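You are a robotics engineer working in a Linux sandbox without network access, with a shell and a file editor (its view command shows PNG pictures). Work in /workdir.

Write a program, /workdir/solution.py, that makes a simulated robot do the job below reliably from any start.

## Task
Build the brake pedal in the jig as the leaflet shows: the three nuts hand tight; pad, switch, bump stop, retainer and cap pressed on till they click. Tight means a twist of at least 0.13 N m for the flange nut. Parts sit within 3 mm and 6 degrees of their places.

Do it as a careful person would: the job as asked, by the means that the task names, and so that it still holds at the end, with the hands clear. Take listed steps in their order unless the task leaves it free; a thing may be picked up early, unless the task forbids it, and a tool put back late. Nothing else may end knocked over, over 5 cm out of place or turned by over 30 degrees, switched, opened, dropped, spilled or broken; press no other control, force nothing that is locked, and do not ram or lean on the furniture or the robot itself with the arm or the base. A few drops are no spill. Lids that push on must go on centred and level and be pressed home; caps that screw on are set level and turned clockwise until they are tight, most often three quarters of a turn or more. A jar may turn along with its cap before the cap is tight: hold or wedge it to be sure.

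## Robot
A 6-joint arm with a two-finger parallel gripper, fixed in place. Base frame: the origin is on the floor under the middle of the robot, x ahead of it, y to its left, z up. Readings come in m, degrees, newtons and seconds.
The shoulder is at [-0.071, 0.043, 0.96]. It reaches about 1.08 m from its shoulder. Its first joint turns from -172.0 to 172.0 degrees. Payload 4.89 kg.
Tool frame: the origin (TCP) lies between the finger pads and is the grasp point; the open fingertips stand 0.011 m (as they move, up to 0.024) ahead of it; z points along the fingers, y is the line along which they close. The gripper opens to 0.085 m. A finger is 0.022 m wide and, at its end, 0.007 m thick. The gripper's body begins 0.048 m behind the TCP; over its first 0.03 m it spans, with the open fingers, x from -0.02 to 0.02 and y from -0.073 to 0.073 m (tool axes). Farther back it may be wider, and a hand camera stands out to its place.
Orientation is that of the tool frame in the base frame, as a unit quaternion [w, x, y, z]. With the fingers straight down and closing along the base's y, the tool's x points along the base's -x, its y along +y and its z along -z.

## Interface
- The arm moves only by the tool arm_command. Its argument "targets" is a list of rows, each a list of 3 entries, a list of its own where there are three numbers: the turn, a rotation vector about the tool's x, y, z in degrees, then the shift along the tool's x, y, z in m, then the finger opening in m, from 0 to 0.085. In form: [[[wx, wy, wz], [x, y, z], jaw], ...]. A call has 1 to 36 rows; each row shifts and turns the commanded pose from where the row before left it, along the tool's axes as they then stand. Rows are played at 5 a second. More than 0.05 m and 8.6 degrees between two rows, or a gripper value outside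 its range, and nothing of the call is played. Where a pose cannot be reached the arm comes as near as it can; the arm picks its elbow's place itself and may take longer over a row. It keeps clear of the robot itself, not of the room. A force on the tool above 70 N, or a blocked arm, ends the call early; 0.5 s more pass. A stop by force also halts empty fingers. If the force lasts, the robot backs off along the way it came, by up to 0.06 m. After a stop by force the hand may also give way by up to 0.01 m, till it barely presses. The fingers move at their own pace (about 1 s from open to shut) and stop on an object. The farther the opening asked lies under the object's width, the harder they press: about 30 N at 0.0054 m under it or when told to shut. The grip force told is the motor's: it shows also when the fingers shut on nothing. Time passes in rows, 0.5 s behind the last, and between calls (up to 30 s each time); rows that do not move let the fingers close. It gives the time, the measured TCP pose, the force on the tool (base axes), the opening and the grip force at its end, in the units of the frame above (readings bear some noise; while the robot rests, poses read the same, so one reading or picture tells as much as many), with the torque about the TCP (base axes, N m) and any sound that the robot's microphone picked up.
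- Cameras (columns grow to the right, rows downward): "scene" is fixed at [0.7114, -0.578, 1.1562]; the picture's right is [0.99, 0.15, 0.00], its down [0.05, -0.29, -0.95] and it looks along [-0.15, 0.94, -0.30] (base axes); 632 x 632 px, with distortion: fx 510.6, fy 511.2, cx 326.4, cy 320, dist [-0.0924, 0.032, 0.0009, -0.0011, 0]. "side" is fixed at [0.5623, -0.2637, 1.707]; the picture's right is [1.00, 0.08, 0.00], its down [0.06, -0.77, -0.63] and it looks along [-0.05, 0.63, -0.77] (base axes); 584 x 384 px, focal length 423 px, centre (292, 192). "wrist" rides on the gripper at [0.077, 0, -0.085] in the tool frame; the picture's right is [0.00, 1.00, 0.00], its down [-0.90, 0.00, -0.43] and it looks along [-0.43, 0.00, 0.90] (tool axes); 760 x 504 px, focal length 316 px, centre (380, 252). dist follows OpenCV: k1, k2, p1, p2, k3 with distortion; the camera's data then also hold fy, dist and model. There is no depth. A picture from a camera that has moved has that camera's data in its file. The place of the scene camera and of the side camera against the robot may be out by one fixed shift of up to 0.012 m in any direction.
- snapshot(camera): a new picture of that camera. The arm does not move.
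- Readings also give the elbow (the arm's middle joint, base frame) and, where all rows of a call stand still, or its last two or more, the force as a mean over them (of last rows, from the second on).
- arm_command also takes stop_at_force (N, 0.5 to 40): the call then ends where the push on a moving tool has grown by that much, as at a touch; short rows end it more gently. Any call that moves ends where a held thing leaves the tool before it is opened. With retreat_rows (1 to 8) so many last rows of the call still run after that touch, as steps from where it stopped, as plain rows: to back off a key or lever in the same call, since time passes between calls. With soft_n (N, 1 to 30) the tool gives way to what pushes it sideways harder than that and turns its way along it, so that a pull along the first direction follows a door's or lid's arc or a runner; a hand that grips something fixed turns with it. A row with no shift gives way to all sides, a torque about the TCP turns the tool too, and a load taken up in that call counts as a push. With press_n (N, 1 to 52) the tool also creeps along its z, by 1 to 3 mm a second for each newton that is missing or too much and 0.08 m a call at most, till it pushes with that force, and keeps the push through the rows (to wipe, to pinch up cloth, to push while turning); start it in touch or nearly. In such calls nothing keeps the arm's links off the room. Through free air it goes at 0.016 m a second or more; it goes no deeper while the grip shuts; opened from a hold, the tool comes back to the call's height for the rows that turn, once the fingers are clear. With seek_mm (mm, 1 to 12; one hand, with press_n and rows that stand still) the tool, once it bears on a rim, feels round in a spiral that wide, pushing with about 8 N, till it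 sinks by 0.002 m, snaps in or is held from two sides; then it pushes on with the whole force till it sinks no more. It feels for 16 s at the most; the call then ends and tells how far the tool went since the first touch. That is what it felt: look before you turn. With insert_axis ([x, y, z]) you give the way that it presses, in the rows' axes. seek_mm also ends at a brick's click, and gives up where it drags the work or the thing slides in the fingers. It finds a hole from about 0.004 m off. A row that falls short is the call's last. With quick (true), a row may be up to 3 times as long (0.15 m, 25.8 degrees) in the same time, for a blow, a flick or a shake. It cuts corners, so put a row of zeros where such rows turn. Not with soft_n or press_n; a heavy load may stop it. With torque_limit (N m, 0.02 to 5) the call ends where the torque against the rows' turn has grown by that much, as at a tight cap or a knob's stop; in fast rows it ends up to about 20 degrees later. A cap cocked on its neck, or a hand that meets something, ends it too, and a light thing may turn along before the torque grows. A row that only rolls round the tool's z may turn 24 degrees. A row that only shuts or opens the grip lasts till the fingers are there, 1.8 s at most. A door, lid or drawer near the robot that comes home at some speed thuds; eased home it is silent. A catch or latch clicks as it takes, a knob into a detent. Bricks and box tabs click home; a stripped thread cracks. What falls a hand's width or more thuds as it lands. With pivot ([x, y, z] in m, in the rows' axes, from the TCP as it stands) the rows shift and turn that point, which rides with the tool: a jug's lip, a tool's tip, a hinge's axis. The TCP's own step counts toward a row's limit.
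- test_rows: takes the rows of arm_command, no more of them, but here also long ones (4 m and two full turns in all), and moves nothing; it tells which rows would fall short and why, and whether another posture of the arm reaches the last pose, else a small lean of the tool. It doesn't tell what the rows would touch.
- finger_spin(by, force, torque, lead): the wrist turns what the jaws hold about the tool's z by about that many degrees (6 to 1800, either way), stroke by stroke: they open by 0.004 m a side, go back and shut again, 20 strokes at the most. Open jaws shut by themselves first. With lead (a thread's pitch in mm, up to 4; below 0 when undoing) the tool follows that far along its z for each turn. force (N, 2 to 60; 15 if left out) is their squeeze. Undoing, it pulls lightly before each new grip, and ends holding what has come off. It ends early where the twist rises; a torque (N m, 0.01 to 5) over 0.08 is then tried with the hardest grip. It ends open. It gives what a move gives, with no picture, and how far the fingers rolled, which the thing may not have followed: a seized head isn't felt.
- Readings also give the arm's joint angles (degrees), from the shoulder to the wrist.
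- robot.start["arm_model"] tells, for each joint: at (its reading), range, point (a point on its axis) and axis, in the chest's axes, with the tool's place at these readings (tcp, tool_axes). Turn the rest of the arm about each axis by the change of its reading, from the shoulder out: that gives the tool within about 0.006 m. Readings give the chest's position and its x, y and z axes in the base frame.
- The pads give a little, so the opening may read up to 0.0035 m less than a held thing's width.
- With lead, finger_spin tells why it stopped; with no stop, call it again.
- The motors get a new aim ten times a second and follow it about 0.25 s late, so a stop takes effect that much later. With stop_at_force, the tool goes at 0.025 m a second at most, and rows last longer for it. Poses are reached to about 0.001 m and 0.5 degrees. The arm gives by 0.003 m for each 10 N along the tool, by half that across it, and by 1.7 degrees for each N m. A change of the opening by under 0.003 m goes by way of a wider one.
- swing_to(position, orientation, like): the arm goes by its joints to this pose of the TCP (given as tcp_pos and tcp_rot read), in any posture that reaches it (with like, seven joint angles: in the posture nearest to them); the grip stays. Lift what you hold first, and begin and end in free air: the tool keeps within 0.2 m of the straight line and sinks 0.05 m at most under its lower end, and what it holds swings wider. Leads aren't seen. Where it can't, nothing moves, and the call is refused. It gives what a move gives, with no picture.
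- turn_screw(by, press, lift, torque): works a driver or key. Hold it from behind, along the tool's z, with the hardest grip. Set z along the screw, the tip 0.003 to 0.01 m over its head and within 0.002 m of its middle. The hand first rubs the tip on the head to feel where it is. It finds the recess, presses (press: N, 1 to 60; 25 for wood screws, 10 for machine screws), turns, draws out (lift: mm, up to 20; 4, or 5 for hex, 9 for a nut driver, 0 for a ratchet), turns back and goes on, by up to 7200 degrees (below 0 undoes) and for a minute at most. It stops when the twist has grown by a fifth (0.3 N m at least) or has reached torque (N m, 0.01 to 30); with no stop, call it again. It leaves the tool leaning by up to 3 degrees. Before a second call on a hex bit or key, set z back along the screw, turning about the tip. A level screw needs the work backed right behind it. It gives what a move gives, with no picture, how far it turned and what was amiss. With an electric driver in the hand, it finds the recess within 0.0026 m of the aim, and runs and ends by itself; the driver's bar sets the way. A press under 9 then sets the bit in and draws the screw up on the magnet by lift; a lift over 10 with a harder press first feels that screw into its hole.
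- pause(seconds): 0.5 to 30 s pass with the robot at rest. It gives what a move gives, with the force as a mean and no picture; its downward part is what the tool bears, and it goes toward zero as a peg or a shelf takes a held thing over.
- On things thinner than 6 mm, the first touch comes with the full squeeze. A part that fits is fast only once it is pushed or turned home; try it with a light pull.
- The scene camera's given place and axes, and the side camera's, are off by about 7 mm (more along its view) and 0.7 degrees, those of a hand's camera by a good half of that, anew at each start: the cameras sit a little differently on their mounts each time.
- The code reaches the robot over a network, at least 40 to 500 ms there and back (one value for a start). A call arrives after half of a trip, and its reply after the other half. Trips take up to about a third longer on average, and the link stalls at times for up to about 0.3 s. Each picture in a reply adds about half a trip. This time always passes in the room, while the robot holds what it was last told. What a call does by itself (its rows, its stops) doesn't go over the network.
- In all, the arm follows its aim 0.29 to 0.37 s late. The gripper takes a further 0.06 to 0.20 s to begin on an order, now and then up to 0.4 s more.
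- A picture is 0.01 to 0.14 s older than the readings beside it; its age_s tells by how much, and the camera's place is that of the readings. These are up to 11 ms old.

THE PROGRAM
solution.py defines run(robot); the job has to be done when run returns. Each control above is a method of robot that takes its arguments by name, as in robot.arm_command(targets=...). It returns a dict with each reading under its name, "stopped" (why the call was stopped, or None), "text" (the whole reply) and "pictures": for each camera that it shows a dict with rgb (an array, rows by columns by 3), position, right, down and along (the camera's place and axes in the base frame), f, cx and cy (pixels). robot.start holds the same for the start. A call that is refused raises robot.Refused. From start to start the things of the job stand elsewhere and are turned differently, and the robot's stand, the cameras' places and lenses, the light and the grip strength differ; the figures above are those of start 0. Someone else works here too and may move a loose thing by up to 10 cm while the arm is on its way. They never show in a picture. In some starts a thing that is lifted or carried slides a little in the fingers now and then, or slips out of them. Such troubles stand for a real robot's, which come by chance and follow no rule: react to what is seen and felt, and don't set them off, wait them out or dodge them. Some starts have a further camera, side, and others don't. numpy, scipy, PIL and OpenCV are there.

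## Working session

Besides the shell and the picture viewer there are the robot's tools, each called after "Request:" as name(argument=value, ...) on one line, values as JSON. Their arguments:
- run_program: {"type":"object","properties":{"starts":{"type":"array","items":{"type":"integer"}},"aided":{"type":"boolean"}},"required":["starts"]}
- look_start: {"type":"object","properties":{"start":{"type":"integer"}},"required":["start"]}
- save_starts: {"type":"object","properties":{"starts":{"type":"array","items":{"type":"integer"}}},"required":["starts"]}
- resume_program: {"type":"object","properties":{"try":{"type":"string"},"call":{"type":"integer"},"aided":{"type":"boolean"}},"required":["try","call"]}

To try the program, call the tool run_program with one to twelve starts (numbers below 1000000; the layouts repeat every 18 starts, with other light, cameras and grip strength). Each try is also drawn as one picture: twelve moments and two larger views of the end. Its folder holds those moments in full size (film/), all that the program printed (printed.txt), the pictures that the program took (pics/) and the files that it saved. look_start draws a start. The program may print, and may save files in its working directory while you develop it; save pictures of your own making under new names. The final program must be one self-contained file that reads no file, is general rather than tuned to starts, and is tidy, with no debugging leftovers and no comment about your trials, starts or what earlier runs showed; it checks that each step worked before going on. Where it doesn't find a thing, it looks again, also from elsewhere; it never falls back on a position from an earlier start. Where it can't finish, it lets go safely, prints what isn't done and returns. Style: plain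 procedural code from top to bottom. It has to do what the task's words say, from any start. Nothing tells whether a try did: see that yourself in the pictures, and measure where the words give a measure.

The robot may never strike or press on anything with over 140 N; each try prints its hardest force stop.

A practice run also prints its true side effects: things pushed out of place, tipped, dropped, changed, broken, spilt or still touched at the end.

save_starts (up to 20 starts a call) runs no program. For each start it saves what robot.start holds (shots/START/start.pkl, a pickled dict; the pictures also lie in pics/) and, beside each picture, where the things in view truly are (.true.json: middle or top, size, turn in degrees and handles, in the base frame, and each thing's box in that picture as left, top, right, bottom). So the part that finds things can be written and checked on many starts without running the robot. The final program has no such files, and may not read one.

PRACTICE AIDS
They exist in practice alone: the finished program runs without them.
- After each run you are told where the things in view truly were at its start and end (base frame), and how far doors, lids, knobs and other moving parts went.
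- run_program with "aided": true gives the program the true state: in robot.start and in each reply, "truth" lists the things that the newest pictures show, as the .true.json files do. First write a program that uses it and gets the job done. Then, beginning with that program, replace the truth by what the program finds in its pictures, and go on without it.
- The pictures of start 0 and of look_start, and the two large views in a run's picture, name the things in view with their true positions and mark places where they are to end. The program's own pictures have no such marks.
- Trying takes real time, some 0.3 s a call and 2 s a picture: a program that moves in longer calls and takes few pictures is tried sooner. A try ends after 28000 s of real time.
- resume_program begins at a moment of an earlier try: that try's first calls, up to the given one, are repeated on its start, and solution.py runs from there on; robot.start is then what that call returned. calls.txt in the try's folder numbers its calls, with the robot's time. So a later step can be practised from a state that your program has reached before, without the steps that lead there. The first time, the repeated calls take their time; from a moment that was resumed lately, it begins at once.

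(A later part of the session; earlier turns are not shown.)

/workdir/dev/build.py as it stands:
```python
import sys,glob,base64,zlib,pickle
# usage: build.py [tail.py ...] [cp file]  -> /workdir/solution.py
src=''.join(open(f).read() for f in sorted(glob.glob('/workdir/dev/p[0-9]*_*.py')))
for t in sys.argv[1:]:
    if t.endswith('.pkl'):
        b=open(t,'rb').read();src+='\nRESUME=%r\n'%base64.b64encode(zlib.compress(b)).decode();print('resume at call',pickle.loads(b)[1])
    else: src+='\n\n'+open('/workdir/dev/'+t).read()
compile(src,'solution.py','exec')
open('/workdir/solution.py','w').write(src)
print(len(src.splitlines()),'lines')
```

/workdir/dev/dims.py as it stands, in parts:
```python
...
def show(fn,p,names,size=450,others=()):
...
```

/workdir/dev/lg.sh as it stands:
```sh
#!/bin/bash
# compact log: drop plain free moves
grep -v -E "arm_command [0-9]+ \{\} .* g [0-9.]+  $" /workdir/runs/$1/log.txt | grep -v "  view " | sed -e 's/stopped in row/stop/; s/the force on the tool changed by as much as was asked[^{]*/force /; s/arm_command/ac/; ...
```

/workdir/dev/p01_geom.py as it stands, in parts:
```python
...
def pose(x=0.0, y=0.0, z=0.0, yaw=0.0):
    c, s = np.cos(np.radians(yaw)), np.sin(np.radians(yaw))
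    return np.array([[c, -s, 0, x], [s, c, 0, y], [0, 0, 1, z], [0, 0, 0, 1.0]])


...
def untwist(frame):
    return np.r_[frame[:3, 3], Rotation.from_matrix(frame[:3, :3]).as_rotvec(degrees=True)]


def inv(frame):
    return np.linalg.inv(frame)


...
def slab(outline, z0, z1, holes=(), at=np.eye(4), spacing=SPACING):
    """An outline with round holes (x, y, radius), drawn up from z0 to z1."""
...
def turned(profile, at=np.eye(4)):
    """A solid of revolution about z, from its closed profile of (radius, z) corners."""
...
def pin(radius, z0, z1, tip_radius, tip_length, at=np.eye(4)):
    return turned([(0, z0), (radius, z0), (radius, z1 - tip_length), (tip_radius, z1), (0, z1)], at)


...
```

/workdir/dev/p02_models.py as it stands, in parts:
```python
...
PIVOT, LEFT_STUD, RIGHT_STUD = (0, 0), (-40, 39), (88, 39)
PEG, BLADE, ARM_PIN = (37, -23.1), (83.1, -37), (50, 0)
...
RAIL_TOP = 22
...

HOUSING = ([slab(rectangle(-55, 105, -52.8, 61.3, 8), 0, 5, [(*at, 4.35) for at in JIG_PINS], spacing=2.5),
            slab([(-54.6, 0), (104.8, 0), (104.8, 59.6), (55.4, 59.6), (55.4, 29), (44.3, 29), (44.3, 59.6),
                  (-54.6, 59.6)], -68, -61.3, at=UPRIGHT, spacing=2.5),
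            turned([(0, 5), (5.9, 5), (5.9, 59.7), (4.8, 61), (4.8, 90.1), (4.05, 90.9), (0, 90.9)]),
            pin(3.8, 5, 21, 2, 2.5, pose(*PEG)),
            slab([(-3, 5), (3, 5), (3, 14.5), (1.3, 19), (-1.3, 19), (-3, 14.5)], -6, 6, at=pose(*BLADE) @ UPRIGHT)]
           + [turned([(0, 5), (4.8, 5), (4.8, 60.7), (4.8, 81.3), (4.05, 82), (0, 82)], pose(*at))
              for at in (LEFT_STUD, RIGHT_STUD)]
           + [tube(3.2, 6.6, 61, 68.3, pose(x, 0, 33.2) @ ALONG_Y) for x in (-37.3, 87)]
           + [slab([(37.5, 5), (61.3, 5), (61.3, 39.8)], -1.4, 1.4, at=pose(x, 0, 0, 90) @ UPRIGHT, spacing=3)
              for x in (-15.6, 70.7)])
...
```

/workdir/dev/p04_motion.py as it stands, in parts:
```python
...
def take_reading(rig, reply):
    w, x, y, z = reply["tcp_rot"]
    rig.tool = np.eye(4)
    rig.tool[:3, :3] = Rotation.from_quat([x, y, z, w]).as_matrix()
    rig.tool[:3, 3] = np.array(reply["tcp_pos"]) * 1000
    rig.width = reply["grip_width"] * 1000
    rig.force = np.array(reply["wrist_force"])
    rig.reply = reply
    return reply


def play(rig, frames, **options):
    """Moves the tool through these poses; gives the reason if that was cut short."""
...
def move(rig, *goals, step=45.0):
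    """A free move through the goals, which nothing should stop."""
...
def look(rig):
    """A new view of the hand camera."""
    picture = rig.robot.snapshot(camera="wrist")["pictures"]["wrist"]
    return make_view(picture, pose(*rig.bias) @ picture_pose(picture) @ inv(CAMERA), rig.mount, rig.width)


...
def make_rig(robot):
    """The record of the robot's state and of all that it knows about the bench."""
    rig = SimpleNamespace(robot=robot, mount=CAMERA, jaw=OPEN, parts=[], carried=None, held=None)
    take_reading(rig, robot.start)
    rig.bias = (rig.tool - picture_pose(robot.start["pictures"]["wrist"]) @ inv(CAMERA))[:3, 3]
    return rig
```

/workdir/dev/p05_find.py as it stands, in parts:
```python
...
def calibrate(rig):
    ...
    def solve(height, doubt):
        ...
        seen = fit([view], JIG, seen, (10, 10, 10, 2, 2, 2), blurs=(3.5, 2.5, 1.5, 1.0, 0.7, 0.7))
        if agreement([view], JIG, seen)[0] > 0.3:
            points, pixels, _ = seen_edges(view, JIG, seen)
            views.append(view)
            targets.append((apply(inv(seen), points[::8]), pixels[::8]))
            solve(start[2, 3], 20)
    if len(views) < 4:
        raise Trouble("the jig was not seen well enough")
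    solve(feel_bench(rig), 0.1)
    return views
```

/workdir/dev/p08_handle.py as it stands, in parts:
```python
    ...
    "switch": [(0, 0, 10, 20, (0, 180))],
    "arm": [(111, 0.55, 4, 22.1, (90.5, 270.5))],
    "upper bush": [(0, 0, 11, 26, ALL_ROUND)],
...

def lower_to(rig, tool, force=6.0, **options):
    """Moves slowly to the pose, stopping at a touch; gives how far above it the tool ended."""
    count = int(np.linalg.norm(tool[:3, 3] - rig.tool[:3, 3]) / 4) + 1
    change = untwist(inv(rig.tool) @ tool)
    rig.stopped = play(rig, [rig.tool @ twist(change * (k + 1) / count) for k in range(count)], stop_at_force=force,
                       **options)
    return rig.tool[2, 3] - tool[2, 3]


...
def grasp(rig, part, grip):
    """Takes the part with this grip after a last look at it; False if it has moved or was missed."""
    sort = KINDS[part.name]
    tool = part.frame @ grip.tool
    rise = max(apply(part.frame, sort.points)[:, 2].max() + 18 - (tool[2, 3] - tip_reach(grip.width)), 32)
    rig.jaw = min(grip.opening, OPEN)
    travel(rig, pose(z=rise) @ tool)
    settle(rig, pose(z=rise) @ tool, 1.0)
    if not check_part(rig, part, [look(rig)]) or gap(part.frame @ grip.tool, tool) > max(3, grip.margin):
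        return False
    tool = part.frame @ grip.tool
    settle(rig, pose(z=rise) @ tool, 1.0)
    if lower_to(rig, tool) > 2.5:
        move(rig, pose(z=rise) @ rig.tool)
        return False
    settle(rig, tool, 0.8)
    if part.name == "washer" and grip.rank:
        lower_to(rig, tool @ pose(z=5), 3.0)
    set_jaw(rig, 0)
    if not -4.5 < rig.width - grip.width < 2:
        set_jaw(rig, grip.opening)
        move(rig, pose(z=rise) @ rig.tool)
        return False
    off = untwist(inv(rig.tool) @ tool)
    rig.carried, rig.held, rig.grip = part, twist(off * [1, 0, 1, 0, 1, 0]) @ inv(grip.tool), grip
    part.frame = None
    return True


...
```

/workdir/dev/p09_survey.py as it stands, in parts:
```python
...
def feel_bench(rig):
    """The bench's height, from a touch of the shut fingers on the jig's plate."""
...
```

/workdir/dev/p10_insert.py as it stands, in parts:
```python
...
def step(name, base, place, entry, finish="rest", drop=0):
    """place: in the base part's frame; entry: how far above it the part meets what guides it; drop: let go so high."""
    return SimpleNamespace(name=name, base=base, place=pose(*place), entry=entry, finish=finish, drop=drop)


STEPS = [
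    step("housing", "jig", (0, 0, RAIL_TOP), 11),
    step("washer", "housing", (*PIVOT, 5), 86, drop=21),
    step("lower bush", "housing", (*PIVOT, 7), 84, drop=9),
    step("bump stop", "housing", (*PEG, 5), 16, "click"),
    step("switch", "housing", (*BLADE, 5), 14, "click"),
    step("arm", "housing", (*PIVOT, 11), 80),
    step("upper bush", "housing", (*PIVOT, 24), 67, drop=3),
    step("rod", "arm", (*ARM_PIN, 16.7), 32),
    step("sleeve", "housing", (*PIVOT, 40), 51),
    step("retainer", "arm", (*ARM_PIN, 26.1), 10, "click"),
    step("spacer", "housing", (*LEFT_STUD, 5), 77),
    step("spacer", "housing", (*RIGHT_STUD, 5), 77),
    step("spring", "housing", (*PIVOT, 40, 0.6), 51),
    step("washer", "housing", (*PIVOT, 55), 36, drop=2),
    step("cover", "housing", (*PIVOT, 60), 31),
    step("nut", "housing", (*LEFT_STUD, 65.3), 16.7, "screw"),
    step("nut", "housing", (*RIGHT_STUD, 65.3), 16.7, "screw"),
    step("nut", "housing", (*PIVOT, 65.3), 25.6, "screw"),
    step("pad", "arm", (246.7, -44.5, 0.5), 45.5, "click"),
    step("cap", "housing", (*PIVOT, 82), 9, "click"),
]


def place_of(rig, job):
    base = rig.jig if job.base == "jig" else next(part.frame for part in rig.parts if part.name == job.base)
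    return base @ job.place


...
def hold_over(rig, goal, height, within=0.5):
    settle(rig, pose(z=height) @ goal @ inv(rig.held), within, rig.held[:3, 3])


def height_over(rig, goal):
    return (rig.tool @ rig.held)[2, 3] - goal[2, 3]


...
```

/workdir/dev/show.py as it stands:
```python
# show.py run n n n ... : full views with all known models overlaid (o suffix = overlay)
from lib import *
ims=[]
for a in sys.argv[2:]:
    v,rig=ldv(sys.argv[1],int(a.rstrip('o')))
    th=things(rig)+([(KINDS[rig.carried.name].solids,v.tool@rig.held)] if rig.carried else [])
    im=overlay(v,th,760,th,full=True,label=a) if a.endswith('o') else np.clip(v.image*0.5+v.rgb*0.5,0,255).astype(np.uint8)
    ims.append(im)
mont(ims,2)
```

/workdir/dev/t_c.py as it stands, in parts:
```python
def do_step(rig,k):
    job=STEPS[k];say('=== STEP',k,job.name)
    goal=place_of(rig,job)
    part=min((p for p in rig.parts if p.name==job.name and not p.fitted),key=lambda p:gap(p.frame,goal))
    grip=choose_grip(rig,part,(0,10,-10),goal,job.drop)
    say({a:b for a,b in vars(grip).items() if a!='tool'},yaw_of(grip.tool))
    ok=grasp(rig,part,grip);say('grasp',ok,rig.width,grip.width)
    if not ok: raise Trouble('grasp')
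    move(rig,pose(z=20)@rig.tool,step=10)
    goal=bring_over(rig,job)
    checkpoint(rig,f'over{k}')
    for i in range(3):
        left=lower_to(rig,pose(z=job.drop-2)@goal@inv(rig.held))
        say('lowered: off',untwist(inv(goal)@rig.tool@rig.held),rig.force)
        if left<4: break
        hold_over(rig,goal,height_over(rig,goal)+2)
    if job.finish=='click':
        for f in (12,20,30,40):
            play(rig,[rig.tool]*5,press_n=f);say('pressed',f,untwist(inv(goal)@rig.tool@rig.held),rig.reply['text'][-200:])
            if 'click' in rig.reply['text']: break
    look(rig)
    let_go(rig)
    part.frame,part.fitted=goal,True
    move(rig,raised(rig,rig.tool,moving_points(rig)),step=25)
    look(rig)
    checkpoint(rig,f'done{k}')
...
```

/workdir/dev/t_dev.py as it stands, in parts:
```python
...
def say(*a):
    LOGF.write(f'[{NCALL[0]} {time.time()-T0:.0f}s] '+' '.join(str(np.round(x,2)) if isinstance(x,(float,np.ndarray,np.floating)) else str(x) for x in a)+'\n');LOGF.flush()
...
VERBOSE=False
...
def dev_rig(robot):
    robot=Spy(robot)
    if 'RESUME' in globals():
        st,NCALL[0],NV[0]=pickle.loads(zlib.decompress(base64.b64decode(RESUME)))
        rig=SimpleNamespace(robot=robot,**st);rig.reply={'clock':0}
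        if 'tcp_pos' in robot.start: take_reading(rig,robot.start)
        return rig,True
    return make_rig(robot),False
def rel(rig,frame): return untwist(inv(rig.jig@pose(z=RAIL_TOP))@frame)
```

```bash
cd /workdir/dev
python - <<'E'
s=open('p02_models.py').read()
s=s.replace("61.3, 8), 0, 5, [","61.3, 8), 0, 6, [")
s=s.replace("turned([(0, 5), (5.9, 5),","turned([(0, 6), (5.9, 6),").replace("pin(3.8, 5, 21","pin(3.8, 6, 21")
s=s.replace("slab([(-3, 5), (3, 5),","slab([(-3, 6), (3, 6),").replace("turned([(0, 5), (4.8, 5),","turned([(0, 6), (4.8, 6),")
s=s.replace("slab([(37.5, 5), (61.3, 5),","slab([(37.5, 6), (61.3, 6),")
open('p02_models.py','w').write(s)
s=open('p05_find.py').read()
s=s.replace("solve(feel_bench(rig), 0.1)","solve(feel_bench(rig), 0.01)")
open('p05_find.py','w').write(s)
s=open('p04_motion.py').read()
s=s.replace("""    rig.reply = reply
""","""    rig.reply = reply
    rig.heard += str(reply.get("heard") or "").split()
""").replace("carried=None, held=None)","carried=None, held=None, heard=[])")
open('p04_motion.py','w').write(s)
s=open('t_dev.py').read()
s=s.replace("rig.reply={'clock':0}","rig.reply={'clock':0};rig.heard=[]")
open('t_dev.py','w').write(s)
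s=open('p08_handle.py').read()
s=s.replace("def lower_to(rig, tool, force=6.0, **options):","def lower_to(rig, tool, force=6.0, pace=3.0, **options):").replace("rig.tool[:3, 3]) / 4) + 1","rig.tool[:3, 3]) / pace) + 1")
s=s.replace("(111, 0.55, 4, 22.1,","(111, 0.55, 4, 24,")
open('p08_handle.py','w').write(s)
s=open('p10_insert.py').read()
a=s.index('STEPS = [');b=s.index('def place_of')
s=s[:a]+'''STEPS = [
    step("housing", "jig", (0, 0, RAIL_TOP), 11),
    step("washer", "housing", (*PIVOT, 6), 85, drop=20),
    step("lower bush", "housing", (*PIVOT, 8), 83, drop=8),
    step("bump stop", "housing", (*PEG, 6), 15, "click"),
    step("switch", "housing", (*BLADE, 6), 14, "click"),
    step("arm", "housing", (*PIVOT, 12), 79),
    step("upper bush", "housing", (*PIVOT, 25), 66, drop=3),
    step("rod", "arm", (*ARM_PIN, 16.7), 31),
    step("sleeve", "housing", (*PIVOT, 41), 50),
    step("retainer", "arm", (*ARM_PIN, 26.1), 10, "click"),
    step("spacer", "housing", (*LEFT_STUD, 6), 76),
    step("spacer", "housing", (*RIGHT_STUD, 6), 76),
    step("spring", "housing", (*PIVOT, 41, 0.6), 50),
    step("washer", "housing", (*PIVOT, 56), 35, drop=2),
    step("cover", "housing", (*PIVOT, 61), 30),
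    step("nut", "housing", (*LEFT_STUD, 66.3), 15.7, "screw"),
    step("nut", "housing", (*RIGHT_STUD, 66.3), 15.7, "screw"),
    step("nut", "housing", (*PIVOT, 66.3), 24.6, "screw"),
    step("pad", "arm", (246.7, -44.5, 0.5), 45.5, "click"),
    step("cap", "housing", (*PIVOT, 82), 9, "click"),
]


'''+s[b:]
open('p10_insert.py','w').write(s)
s=open('t_c.py').read()
a=s.index("    for i in range(3):");b=s.index("    look(rig)\n    let_go")
s=s[:a]+'''    rig.heard=[]
    for i in range(4):
        left=lower_to(rig,pose(z=job.drop-(0 if job.drop else 4))@goal@inv(rig.held),8,2)
        say('lowered: off',untwist(inv(goal)@rig.tool@rig.held),rig.force)
        if height_over(rig,goal)<job.drop+2: break
        hold_over(rig,goal,height_over(rig,goal)+2)
    if job.finish=='click':
        for f in (14,20):
            if 'snap' in rig.heard: break
            play(rig,[rig.tool]*5,press_n=f);say('pressed',f,untwist(inv(goal)@rig.tool@rig.held))
'''+s[b:]
s=s.replace("LAST=8","LAST=10")
open('t_c.py','w').write(s)
E
python build.py t_dev.py t_c.py ../runs/014_start4/cp_done2.pkl
```

```text
resume at call 101
1321 lines
```

Request:
resume_program(try="014_start4", call=101, aided=true)

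```text
start 4: the program crashed; ended at 430 s after 99 calls; force stops 0; side effects: none; picture: runs/018_start4/film.png
truly, at the start (base frame, m): pedal housing middle [0.347, 0.691, 0.786], turned -172.0 degrees; bare pedal arm middle [0.327, 0.377, 0.763], turned -37.0 degrees; thrust washer middle [0.506, 0.159, 0.753], turned -43.0 degrees; flanged bush middle [0.613, 0.032, 0.748], turned 121.0 degrees; spacer tube middle [0.507, 0.063, 0.768], turned 125.0 degrees; thrust washer middle [0.542, 0.116, 0.753], turned -31.0 degrees; flanged bush middle [0.589, 0.171, 0.748], turned -75.0 degrees; spacer tube middle [0.638, 0.066, 0.768], turned -60.0 degrees; push rod middle [0.074, 0.56, 0.745], turned -134.0 degrees; spring sleeve middle [0.594, 0.247, 0.748], turned -72.0 degrees; return spring middle [0.796, 0.176, 0.747], turned -146.0 degrees; housing cover middle [0.09, 0.663, 0.751], turned -53.0 degrees; ribbed pad middle [0.625, 0.292, 0.765], turned 137.0 degrees; rod retainer middle [0.526, 0.2, 0.746], turned -79.0 degrees; bump stop middle [0.617, 0.218, 0.754], turned -135.0 degrees; stop lamp switch middle [0.675, 0.347, 0.755], turned 80.0 degrees
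truly, at the end (base frame, m): pedal housing middle [0.376, 0.504, 0.808], turned -45.0 degrees; bare pedal arm middle [0.436, 0.414, 0.797], turned -44.0 degrees; thrust washer middle [0.353, 0.516, 0.769], turned -9.0 degrees; flanged bush middle [0.353, 0.516, 0.778], turned 145.0 degrees; spacer tube middle [0.507, 0.063, 0.768], turned 125.0 degrees; thrust washer middle [0.542, 0.116, 0.753], turned -31.0 degrees; flanged bush middle [0.353, 0.516, 0.797], turned -30.0 degrees; spacer tube middle [0.638, 0.066, 0.768], turned -60.0 degrees; push rod middle [0.421, 0.513, 0.796], turned -45.0 degrees; spring sleeve middle [0.54, 0.248, 0.748], turned -76.0 degrees; return spring middle [0.796, 0.176, 0.747], turned -146.0 degrees; housing cover middle [0.09, 0.663, 0.751], turned -53.0 degrees; ribbed pad middle [0.625, 0.292, 0.765], turned 137.0 degrees; rod retainer middle [0.526, 0.2, 0.746], turned -79.0 degrees; bump stop middle [0.363, 0.473, 0.782], turned -68.0 degrees; stop lamp switch middle [0.386, 0.431, 0.783], turned -45.0 degrees
Traceback (most recent call last):
  File "solution.py", line 1318, in run
    for k in range(sum(p.fitted for p in rig.parts),LAST): do_step(rig,k)
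                                                           ~~~~~~~^^^^^^^
  File "solution.py", line 1289, in do_step
    if not ok: raise Trouble('grasp')
               ^^^^^^^^^^^^^^^^^^^^^^
<run_path>.Trouble: grasp
```

```bash
cd /workdir; dev/lg.sh 018_start4 230 | grep -v -E "mean force.*\]\}$|CHECKPOINT over"
```

```text
[101 54s] === STEP 3 bump stop
[101 54s] {'width': 15.9, 'lean': 0, 'rank': 0, 'opening': 27.9, 'margin': (7.985343580274398)} 160.0
[105 62s]   > ac 12 {'stop_at_force': 6.0} p [616.8 218.6 774.1] F [-0.1, 0.8, 0.9] T [0.0, -0.01, 0.0] w 28.3 g 0.1  
[106 64s] grasp True 15.8 15.9
[107 66s] placing 3.98 [ 37.04 -23.39   5.97   0.     0.   112.54]
[110 76s]   held moved [ 0.08 -0.06  0.01  0.01  0.22  0.01] (0.7767930871249595, 61)
[110 76s]   goal moved [ 0.03 -0.08 -0.03  0.   -0.    0.05] (0.6922568968893675, 902)
[112 84s]   > ac 11 {'stop_at_force': 8} p [362.8 473.5 801.9] F [-0.1, 0.4, 1.1] T [-0.04, -0.02, -0.02] w 15.8 g 37.7 stop 11: force {'heard': 'snap'}
[112 84s] lowered: off [ 0.36  0.13  0.15  0.05  0.05 -0.07] [-0.1  0.4  1.1]
[116 93s] CHECKPOINT done3 call 116 clock 264.4
[116 93s] === STEP 4 switch
[116 93s] {'width': 20, 'lean': 0, 'rank': 0, 'opening': 32, 'margin': 8} -90.0
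[121 103s]   > ac 13 {'stop_at_force': 6.0} p [674.1 348.1 773.5] F [0.2, -0.3, -0.4] T [0.03, -0.02, 0.01] w 31.4 g 0.0  
[123 106s] grasp True 19.8 20
[124 108s] placing 5.96 [ 83.15 -37.25   5.97   0.     0.     0.04]
[127 125s]   held moved [ 0.05 -0.09 -0.02  0.2   0.19  0.09] (0.6773848645956032, 143)
[127 125s]   goal moved [-0.15 -0.02 -0.01  0.   -0.01 -0.06] (0.6786424919478923, 982)
[129 131s]   > ac 11 {'stop_at_force': 8} p [385.8 431.1 816.3] F [0.6, 0.0, -1.3] T [-0.03, -0.02, 0.02] w 19.8 g 37.8 stop 5: force 
[129 131s] lowered: off [ 0.15 -0.07 13.97  0.02  0.   -0.27] [ 0.6  0.  -1.3]
[132 143s]   > ac 10 {'stop_at_force': 8} p [386.3 431.3 802.6] F [-0.2, 1.1, 0.5] T [-0.19, -0.06, 0.08] w 19.8 g 38.0 stop 10: force {'heard': 'snap'}
[132 143s] lowered: off [ 0.42  0.4   0.27 -0.02 -0.11  0.34] [-0.2  1.1  0.5]
[136 152s] CHECKPOINT done4 call 136 clock 302.0
[136 152s] === STEP 5 arm
[136 152s] {'width': 24, 'lean': 0, 'rank': 0, 'opening': 31, 'margin': 5} -179.5
[139 162s]   > ac 20 {'stop_at_force': 6.0} p [320.4 401.7 767.8] F [0.5, 0.2, -0.3] T [0.0, 0.06, -0.01] w 31.6 g 0.1  
[140 164s] grasp True 24.4 24
[141 166s] placing 3.55 [ 0.02 -0.31 11.97  0.    0.    0.04]
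[143 173s]   held moved [-0.31  0.04  0.11  0.44 -0.16  0.13] (0.771658951768624, 112)
[143 173s]   goal moved [ 0.02 -0.26 -0.03  0.    0.    0.07] (0.6788957551035811, 859)
[146 186s]   > ac 36 {'stop_at_force': 8} p [431.1 439.7 812. ] F [0.4, 0.6, -2.9] T [0.1, 0.04, -0.04] w 24.4 g 37.8  
[147 192s]   > ac 7 {'stop_at_force': 8} p [431.2 439.9 810. ] F [-0.8, 0.7, -2.3] T [0.09, 0.07, 0.0] w 24.4 g 37.5 stop 4: force 
[147 192s] lowered: off [-1.83  0.66  8.07 -0.19  0.    0.24] [-0.8  0.7 -2.3]
[150 202s]   > ac 8 {'stop_at_force': 8} p [431.9 438.1 802. ] F [-0.2, 0.4, -2.6] T [-0.02, -0.01, 0.01] w 24.4 g 37.9 stop 8: force 
[150 202s] lowered: off [-0.06  0.38  0.07 -0.19  0.   -0.01] [-0.2  0.4 -2.6]
[154 213s] CHECKPOINT done5 call 154 clock 341.3
[154 213s] === STEP 6 upper bush
[154 213s] {'width': 26, 'lean': 0, 'rank': 0, 'opening': 38, 'margin': 8} 180.0
[158 221s]   > ac 11 {'stop_at_force': 6.0} p [588.5 169.7 775.3] F [-0.2, -0.4, 0.2] T [0.02, 0.0, -0.03] w 37.6 g 0.0  
[160 225s] grasp True 24.9 26
[161 227s] placing 5.99 [ 0.02 -0.31 24.97  0.    0.   90.04]
[164 238s]   held moved [-0.35 -0.08 -0.35  0.11 -0.2   0.01] (0.8028864210724166, 108)
[164 238s]   goal moved [-0.22 -0.23  0.02 -0.01  0.    0.11] (0.67901124736795, 2092)
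[171 259s]   > ac 33 {'stop_at_force': 8} p [352.8 515.3 825.4] F [-0.4, 0.0, -0.3] T [0.04, 0.01, -0.01] w 24.9 g 37.8  
[171 259s] lowered: off [ 0.43 -0.08  3.25 -0.21  0.07  0.11] [-0.4  0.  -0.3]
[175 268s] CHECKPOINT done6 call 175 clock 380.7
[175 268s] === STEP 7 rod
[175 269s] {'width': 19.6, 'lean': 10, 'rank': 0, 'opening': 31.6, 'margin': 8} 60.0
[180 275s]   > ac 11 {'stop_at_force': 6.0} p [ 40.7 593.7 766.7] F [-0.7, 0.0, -0.7] T [0.02, 0.0, 0.02] w 32.0 g 0.2  
[181 277s] grasp True 20.0 19.6
[182 278s] placing 5.14 [50.04 -0.48 28.64  0.    0.    0.11]
[185 288s]   held moved [-0.14  0.02 -0.07 -0.27  0.16 -1.83] (0.679420220628997, 237)
[185 288s]   goal moved [-0.16 -0.06 -0.01  0.   -0.01  0.04] (0.5981144464911141, 1777)
[187 293s]   > ac 19 {'stop_at_force': 8} p [386.5 479.8 837.5] F [0.0, -0.2, -0.2] T [0.0, -0.01, 0.0] w 20.0 g 37.6 stop 11: force 
[187 293s] lowered: off [-0.11 -0.15 20.08  0.24  0.2   0.07] [ 0.  -0.2 -0.2]
[189 297s]   > ac 13 {'stop_at_force': 8} p [386.7 479.7 837.6] F [0.8, -0.4, 1.1] T [0.0, 0.0, 0.01] w 20.0 g 37.7 stop 4: force 
[189 297s] lowered: off [ 0.1  -0.01 20.18  0.41  0.21  0.05] [ 0.8 -0.4  1.1]
[191 301s]   > ac 14 {'stop_at_force': 8} p [386.9 479.9 837.1] F [-0.5, 0.8, -1.0] T [-0.03, 0.04, 0.03] w 20.0 g 37.7 stop 5: force 
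[191 301s] lowered: off [ 0.09  0.01 19.67 -0.17  0.23  0.09] [-0.5  0.8 -1. ]
[193 312s]   > ac 13 {'stop_at_force': 8} p [386.2 480.1 817.5] F [1.0, 0.2, 0.9] T [-0.02, 0.02, 0.01] w 20.0 g 37.8 stop 13: force 
[193 312s] lowered: off [-0.37 -0.27  0.08  0.01 -0.12 -0.48] [1.  0.2 0.9]
[197 321s] CHECKPOINT done7 call 197 clock 420.5
[197 321s] === STEP 8 sleeve
[197 321s] {'width': 17.9, 'lean': 0, 'rank': 0, 'opening': 29.9, 'margin': (4.972998429019247)} -170.0
[200 330s] grasp False 30.0 17.9
```

```bash
cd /workdir/dev; cat > t_d.py <<'E'
def run(robot):
    global VERBOSE
    rig,resumed=dev_rig(robot)
    job=STEPS[K];goal=rig.tool@rig.held;goal=pose(z=place_of(rig,job)[2,3]-goal[2,3])@goal
    say('goal',rel(rig,goal))
    for method in 'ABCD':
      for off in ((1.2,0),(-1.2,0),(0,1.2),(0,-1.2)):
        g=pose(*(rig.jig[:2,:2]@off))@goal
        move(rig,pose(z=job.entry+3-height_over(rig,goal))@rig.tool)
        hold_over(rig,g,job.entry+3)
        end=pose(z=job.entry-8)@g@inv(rig.held)
        if method=='A': lower_to(rig,end,14,1.5)
        if method=='B': lower_to(rig,end,14,1.5,soft_n=2)
        if method=='C': play(rig,[rig.tool]*3,press_n=7,seek_mm=3)
        if method=='D': play(rig,[rig.tool]*10,press_n=7,soft_n=2)
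        say('RESULT',method,off,untwist(inv(goal)@rig.tool@rig.held),rig.force,rig.heard)
K=7
E
python build.py t_dev.py t_d.py ../runs/018_start4/cp_over7.pkl
```

```text
resume at call 186
1300 lines
```

Request:
resume_program(try="018_start4", call=186, aided=true)

```text
start 4: the program ran to its end; ended at 534 s after 75 calls; force stops 0; side effects: bp rod is still touched; bp rod does not stay where it was left; picture: runs/019_start4/film.png
truly, at the start (base frame, m): pedal housing middle [0.347, 0.691, 0.786], turned -172.0 degrees; bare pedal arm middle [0.327, 0.377, 0.763], turned -37.0 degrees; thrust washer middle [0.506, 0.159, 0.753], turned -43.0 degrees; flanged bush middle [0.613, 0.032, 0.748], turned 121.0 degrees; spacer tube middle [0.507, 0.063, 0.768], turned 125.0 degrees; thrust washer middle [0.542, 0.116, 0.753], turned -31.0 degrees; flanged bush middle [0.589, 0.171, 0.748], turned -75.0 degrees; spacer tube middle [0.638, 0.066, 0.768], turned -60.0 degrees; push rod middle [0.074, 0.56, 0.745], turned -134.0 degrees; spring sleeve middle [0.594, 0.247, 0.748], turned -72.0 degrees; return spring middle [0.796, 0.176, 0.747], turned -146.0 degrees; housing cover middle [0.09, 0.663, 0.751], turned -53.0 degrees; ribbed pad middle [0.625, 0.292, 0.765], turned 137.0 degrees; rod retainer middle [0.526, 0.2, 0.746], turned -79.0 degrees; bump stop middle [0.617, 0.218, 0.754], turned -135.0 degrees; stop lamp switch middle [0.675, 0.347, 0.755], turned 80.0 degrees
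truly, at the end (base frame, m): pedal housing middle [0.376, 0.504, 0.808], turned -45.0 degrees; bare pedal arm middle [0.436, 0.415, 0.797], turned -44.0 degrees; thrust washer middle [0.353, 0.517, 0.769], turned -9.0 degrees; flanged bush middle [0.353, 0.516, 0.778], turned 145.0 degrees; spacer tube middle [0.507, 0.063, 0.768], turned 125.0 degrees; thrust washer middle [0.542, 0.116, 0.753], turned -31.0 degrees; flanged bush middle [0.354, 0.516, 0.797], turned -44.0 degrees; spacer tube middle [0.638, 0.066, 0.768], turned -60.0 degrees; push rod middle [0.423, 0.503, 0.827], turned -58.0 degrees; spring sleeve middle [0.594, 0.247, 0.748], turned -72.0 degrees; return spring middle [0.796, 0.176, 0.747], turned -146.0 degrees; housing cover middle [0.09, 0.663, 0.751], turned -53.0 degrees; ribbed pad middle [0.625, 0.292, 0.765], turned 137.0 degrees; rod retainer middle [0.526, 0.2, 0.746], turned -79.0 degrees; bump stop middle [0.363, 0.473, 0.782], turned -68.0 degrees; stop lamp switch middle [0.386, 0.431, 0.783], turned -45.0 degrees
```

```bash
cd /workdir; grep CHECKPOINT runs/018_start4/log.txt | tail -3; dev/lg.sh 019_start4 400 | grep -E "RESULT|seek|goal"
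```

```text
[175 268s] CHECKPOINT done6 call 175 clock 380.7
[186 289s] CHECKPOINT over7 call 186 clock 403.4
[197 321s] CHECKPOINT done7 call 197 clock 420.5
[186 215s] goal [50.35 -0.55 28.64  0.26  0.19  0.22]
[189 223s] RESULT A (1.2, 0) [ 1.01  0.64 23.77  0.09 -0.06  0.13] [ 0.5  0.6 -0.2] []
[192 230s] RESULT A (-1.2, 0) [-1.31  0.27 23.56 -0.1   0.08  0.01] [0.1 0.  0. ] []
[197 240s] RESULT A (0, 1.2) [-0.    0.17 22.36 -0.    0.    0.  ] [-0.4  0.1  0.1] []
[200 246s] RESULT A (0, -1.2) [-0.36 -1.45 22.97 -0.    0.    0.  ] [-0.7 -0.6 -1.1] []
[203 253s] RESULT B (1.2, 0) [ 1.08  0.85 22.87  0.09 -0.06  0.13] [-1.  -0.2  1.8] []
[207 261s] RESULT B (-1.2, 0) [-1.2   0.1  22.46 -0.    0.    0.  ] [ 0.2 -0.3  0.1] []
[215 273s] RESULT B (0, 1.2) [ 0.35  1.23 22.36 -0.    0.    0.  ] [-1.1 -0.9 -0.7] []
[222 286s] RESULT B (0, -1.2) [-0.15 -1.1  22.77 -0.    0.    0.  ] [-0.2  0.2  0.4] []
[229 325s]   > ac 3 {'press_n': 7, 'seek_mm': 3} p [386.6 479.2 817.4] F [-0.4, 0.3, 0.4] T [0.0, 0.05, 0.0] w 20.1 g 37.4 stop 3: it sank and bears again, or is held from two sides; the commanded pose i {'mean force': [0.53, 1.08, 3.39], 'the tool went since the first touch': [0.0009, 0.0017, -0.0198]}
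[229 325s] RESULT C (1.2, 0) [-0.16  0.09  0.    1.25  0.13  0.86] [-0.4  0.3  0.4] []
[232 373s]   > ac 3 {'press_n': 7, 'seek_mm': 3} p [386.  479.2 817.2] F [0.8, -0.5, 1.6] T [0.0, -0.01, 0.01] w 19.6 g 38.0 stop 3: it sank and bears again, or is held from two sides; the commanded pose i {'mean force': [0.16, 0.23, 4.28], 'the tool went since the first touch': [0.0028, -0.0003, -0.0204]}
[232 373s] RESULT C (-1.2, 0) [-0.75 -0.37 -0.2   1.14  0.39  2.36] [ 0.8 -0.5  1.6] []
[236 408s]   > ac 3 {'press_n': 7, 'seek_mm': 3} p [385.1 481.1 826.2] F [0.5, 0.1, -0.8] T [0.02, 0.04, 0.05] w 19.6 g 37.4 stop 3: it sank and bears again, or is held from two sides; the commanded pose i {'mean force': [0.93, -0.56, 3.59], 'the tool went since the first touch': [0.0005, 0.0004, -0.0101]}
[236 408s] RESULT C (0, 1.2) [-2.2   0.28  8.8   0.89 -0.84  2.7 ] [ 0.5  0.1 -0.8] []
[239 436s]   > ac 3 {'press_n': 7, 'seek_mm': 3} p [384.1 479.6 829.1] F [0.8, -0.6, 1.7] T [0.0, 0.06, 0.04] w 18.9 g 38.2 stop 3: it sank and bears again, or is held from two sides; the commanded pose i {'mean force': [-0.02, 0.54, 4.08], 'the tool went since the first touch': [-0.0001, 0.0016, -0.0074]}
[239 436s] RESULT C (0, -1.2) [-2.26 -1.11 11.72  1.74  0.17  0.71] [ 0.8 -0.6  1.7] []
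[247 454s] RESULT D (1.2, 0) [-0.69 -2.71 18.47  0.08  0.11  0.23] [-0.4  0.9  4.8] []
[255 472s] RESULT D (-1.2, 0) [-3.12 -1.82 17.47  0.33  0.04  0.1 ] [ 0.6 -0.1  7.8] []
[258 483s] RESULT D (0, 1.2) [-2.14 -0.97 12.06  0.07  0.1   0.12] [-0.4 -0.6  5.2] []
[261 494s] RESULT D (0, -1.2) [-1.83 -2.84 18.08  0.4   0.15  0.21] [-0.2  0.5  6.2] []
```

```bash
cd /workdir/dev; ls ../runs | tail -4; cat > t_d.py <<'E'
def run(robot):
    global VERBOSE
    rig,resumed=dev_rig(robot)
    job=STEPS[K];goal=rig.tool@rig.held;goal=pose(z=place_of(rig,job)[2,3]-goal[2,3])@goal
    say('goal',rel(rig,goal));TOP=20
    lower_to(rig,pose(z=TOP+3)@goal@inv(rig.held))
    for method in 'AB':
      for off in ((0,0),(1.0,0),(-1.0,0),(0,1.0),(0,-1.0),(-1,-1),(1,1)):
        g=pose(*(rig.jig[:2,:2]@off))@goal
        move(rig,pose(z=TOP+3-height_over(rig,goal))@rig.tool)
        hold_over(rig,g,TOP+3)
        end=pose(z=TOP-7)@g@inv(rig.held)
        if method=='A': lower_to(rig,end,14,1.5)
        if method=='B': lower_to(rig,end,14,1.5,soft_n=2)
        say('RESULT',method,off,untwist(inv(goal)@rig.tool@rig.held),rig.force,bool(rig.stopped))
    move(rig,pose(z=TOP+8-height_over(rig,goal))@rig.tool);look(rig)
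K=7
E
python build.py t_dev.py t_d.py ../runs/018_start4/cp_over7.pkl
```

```text
016_start4
017_start4
018_start4
019_start4
resume at call 186
1300 lines
```

Request:
resume_program(try="018_start4", call=186, aided=true)

```text
start 4: the program ran to its end; ended at 503 s after 75 calls; force stops 0; side effects: bp rod is still touched; picture: runs/020_start4/film.png
truly, at the start (base frame, m): pedal housing middle [0.347, 0.691, 0.786], turned -172.0 degrees; bare pedal arm middle [0.327, 0.377, 0.763], turned -37.0 degrees; thrust washer middle [0.506, 0.159, 0.753], turned -43.0 degrees; flanged bush middle [0.613, 0.032, 0.748], turned 121.0 degrees; spacer tube middle [0.507, 0.063, 0.768], turned 125.0 degrees; thrust washer middle [0.542, 0.116, 0.753], turned -31.0 degrees; flanged bush middle [0.589, 0.171, 0.748], turned -75.0 degrees; spacer tube middle [0.638, 0.066, 0.768], turned -60.0 degrees; push rod middle [0.074, 0.56, 0.745], turned -134.0 degrees; spring sleeve middle [0.594, 0.247, 0.748], turned -72.0 degrees; return spring middle [0.796, 0.176, 0.747], turned -146.0 degrees; housing cover middle [0.09, 0.663, 0.751], turned -53.0 degrees; ribbed pad middle [0.625, 0.292, 0.765], turned 137.0 degrees; rod retainer middle [0.526, 0.2, 0.746], turned -79.0 degrees; bump stop middle [0.617, 0.218, 0.754], turned -135.0 degrees; stop lamp switch middle [0.675, 0.347, 0.755], turned 80.0 degrees
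truly, at the end (base frame, m): pedal housing middle [0.377, 0.504, 0.808], turned -45.0 degrees; bare pedal arm middle [0.437, 0.414, 0.797], turned -44.0 degrees; thrust washer middle [0.354, 0.517, 0.769], turned -9.0 degrees; flanged bush middle [0.353, 0.516, 0.778], turned 145.0 degrees; spacer tube middle [0.507, 0.063, 0.768], turned 125.0 degrees; thrust washer middle [0.542, 0.116, 0.753], turned -31.0 degrees; flanged bush middle [0.354, 0.516, 0.796], turned -34.0 degrees; spacer tube middle [0.638, 0.066, 0.768], turned -60.0 degrees; push rod middle [0.421, 0.512, 0.83], turned -45.0 degrees; spring sleeve middle [0.594, 0.247, 0.748], turned -72.0 degrees; return spring middle [0.796, 0.176, 0.747], turned -146.0 degrees; housing cover middle [0.09, 0.663, 0.751], turned -53.0 degrees; ribbed pad middle [0.625, 0.292, 0.765], turned 137.0 degrees; rod retainer middle [0.526, 0.2, 0.746], turned -79.0 degrees; bump stop middle [0.363, 0.473, 0.782], turned -68.0 degrees; stop lamp switch middle [0.386, 0.431, 0.783], turned -45.0 degrees
```

```bash
cd /workdir; R=$(ls runs | tail -1); echo $R; dev/lg.sh $R 400 | grep -E "RESULT|seek|goal"; grep " view " runs/$R/log.txt; grep " view " runs/018_start4/log.txt | tail -8 | tr '\n' ' '
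```

```text
020_start4
[186 1s] goal [50.35 -0.55 28.64  0.26  0.19  0.22]
[190 9s] RESULT A (0, 0) [-0.29  0.81 13.56  0.09 -0.07  0.  ] [-0.5  0.5  0.1] False
[193 22s] RESULT A (1.0, 0) [ 1.07  0.09 20.07 -0.    0.    0.  ] [0.2 0.2 0.2] True
[198 39s] RESULT A (-1.0, 0) [-1.19  0.51 19.56 -0.    0.    0.  ] [ 0.3  0.1 -0.7] True
[202 50s] RESULT A (0, 1.0) [ 0.2   0.38 13.86  0.07  0.09 -0.01] [-0.9  2.  -0.1] False
[207 62s] RESULT A (0, -1.0) [ 0.08 -0.34 19.97 -0.    0.    0.  ] [ 0.  -0.6  0.8] True
[210 72s] RESULT A (-1, -1) [-1.07 -0.53 20.05 -0.42  0.04  0.03] [-0.2 -0.6  0.8] True
[215 90s] RESULT A (1, 1) [ 0.7   1.86 14.07  0.37  0.1  -0.37] [-2.9  2.6  0.9] False
[220 109s] RESULT B (0, 0) [-0.38  0.26 19.35 -0.25  0.07  0.13] [ 0.4 -0.1 -0.6] True
[228 122s] RESULT B (1.0, 0) [ 0.42  0.37 18.87  0.16  0.03  0.12] [ 0.3  0.3 -1.2] True
[232 134s] RESULT B (-1.0, 0) [-1.01  1.31 12.86  0.26 -0.04  0.11] [ 0.5  0.  -0.9] False
[235 144s] RESULT B (0, 1.0) [ 0.05  1.09 12.47  0.26 -0.04  0.11] [-0.5  0.  -0.3] False
[243 160s] RESULT B (0, -1.0) [-0.33  0.04 19.86 -0.1   0.25  0.23] [0.1 0.3 0.2] True
[251 171s] RESULT B (-1, -1) [-1.22 -0.4  18.77  0.16  0.04  0.23] [ 0.5 -0.3 -0.4] True
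[259 203s] RESULT B (1, 1) [ 0.2   0.87 12.26  0.09 -0.06  0.13] [-0.1  1.1 -0.1] False
[261 207s]   view 52
[164 238s]   view 47 [172 262s]   view 48 [175 268s]   view 49 [178 273s]   view 50 [185 288s]   view 51 [194 314s]   view 52 [197 321s]   view 53 [200 330s]   view 54 
```

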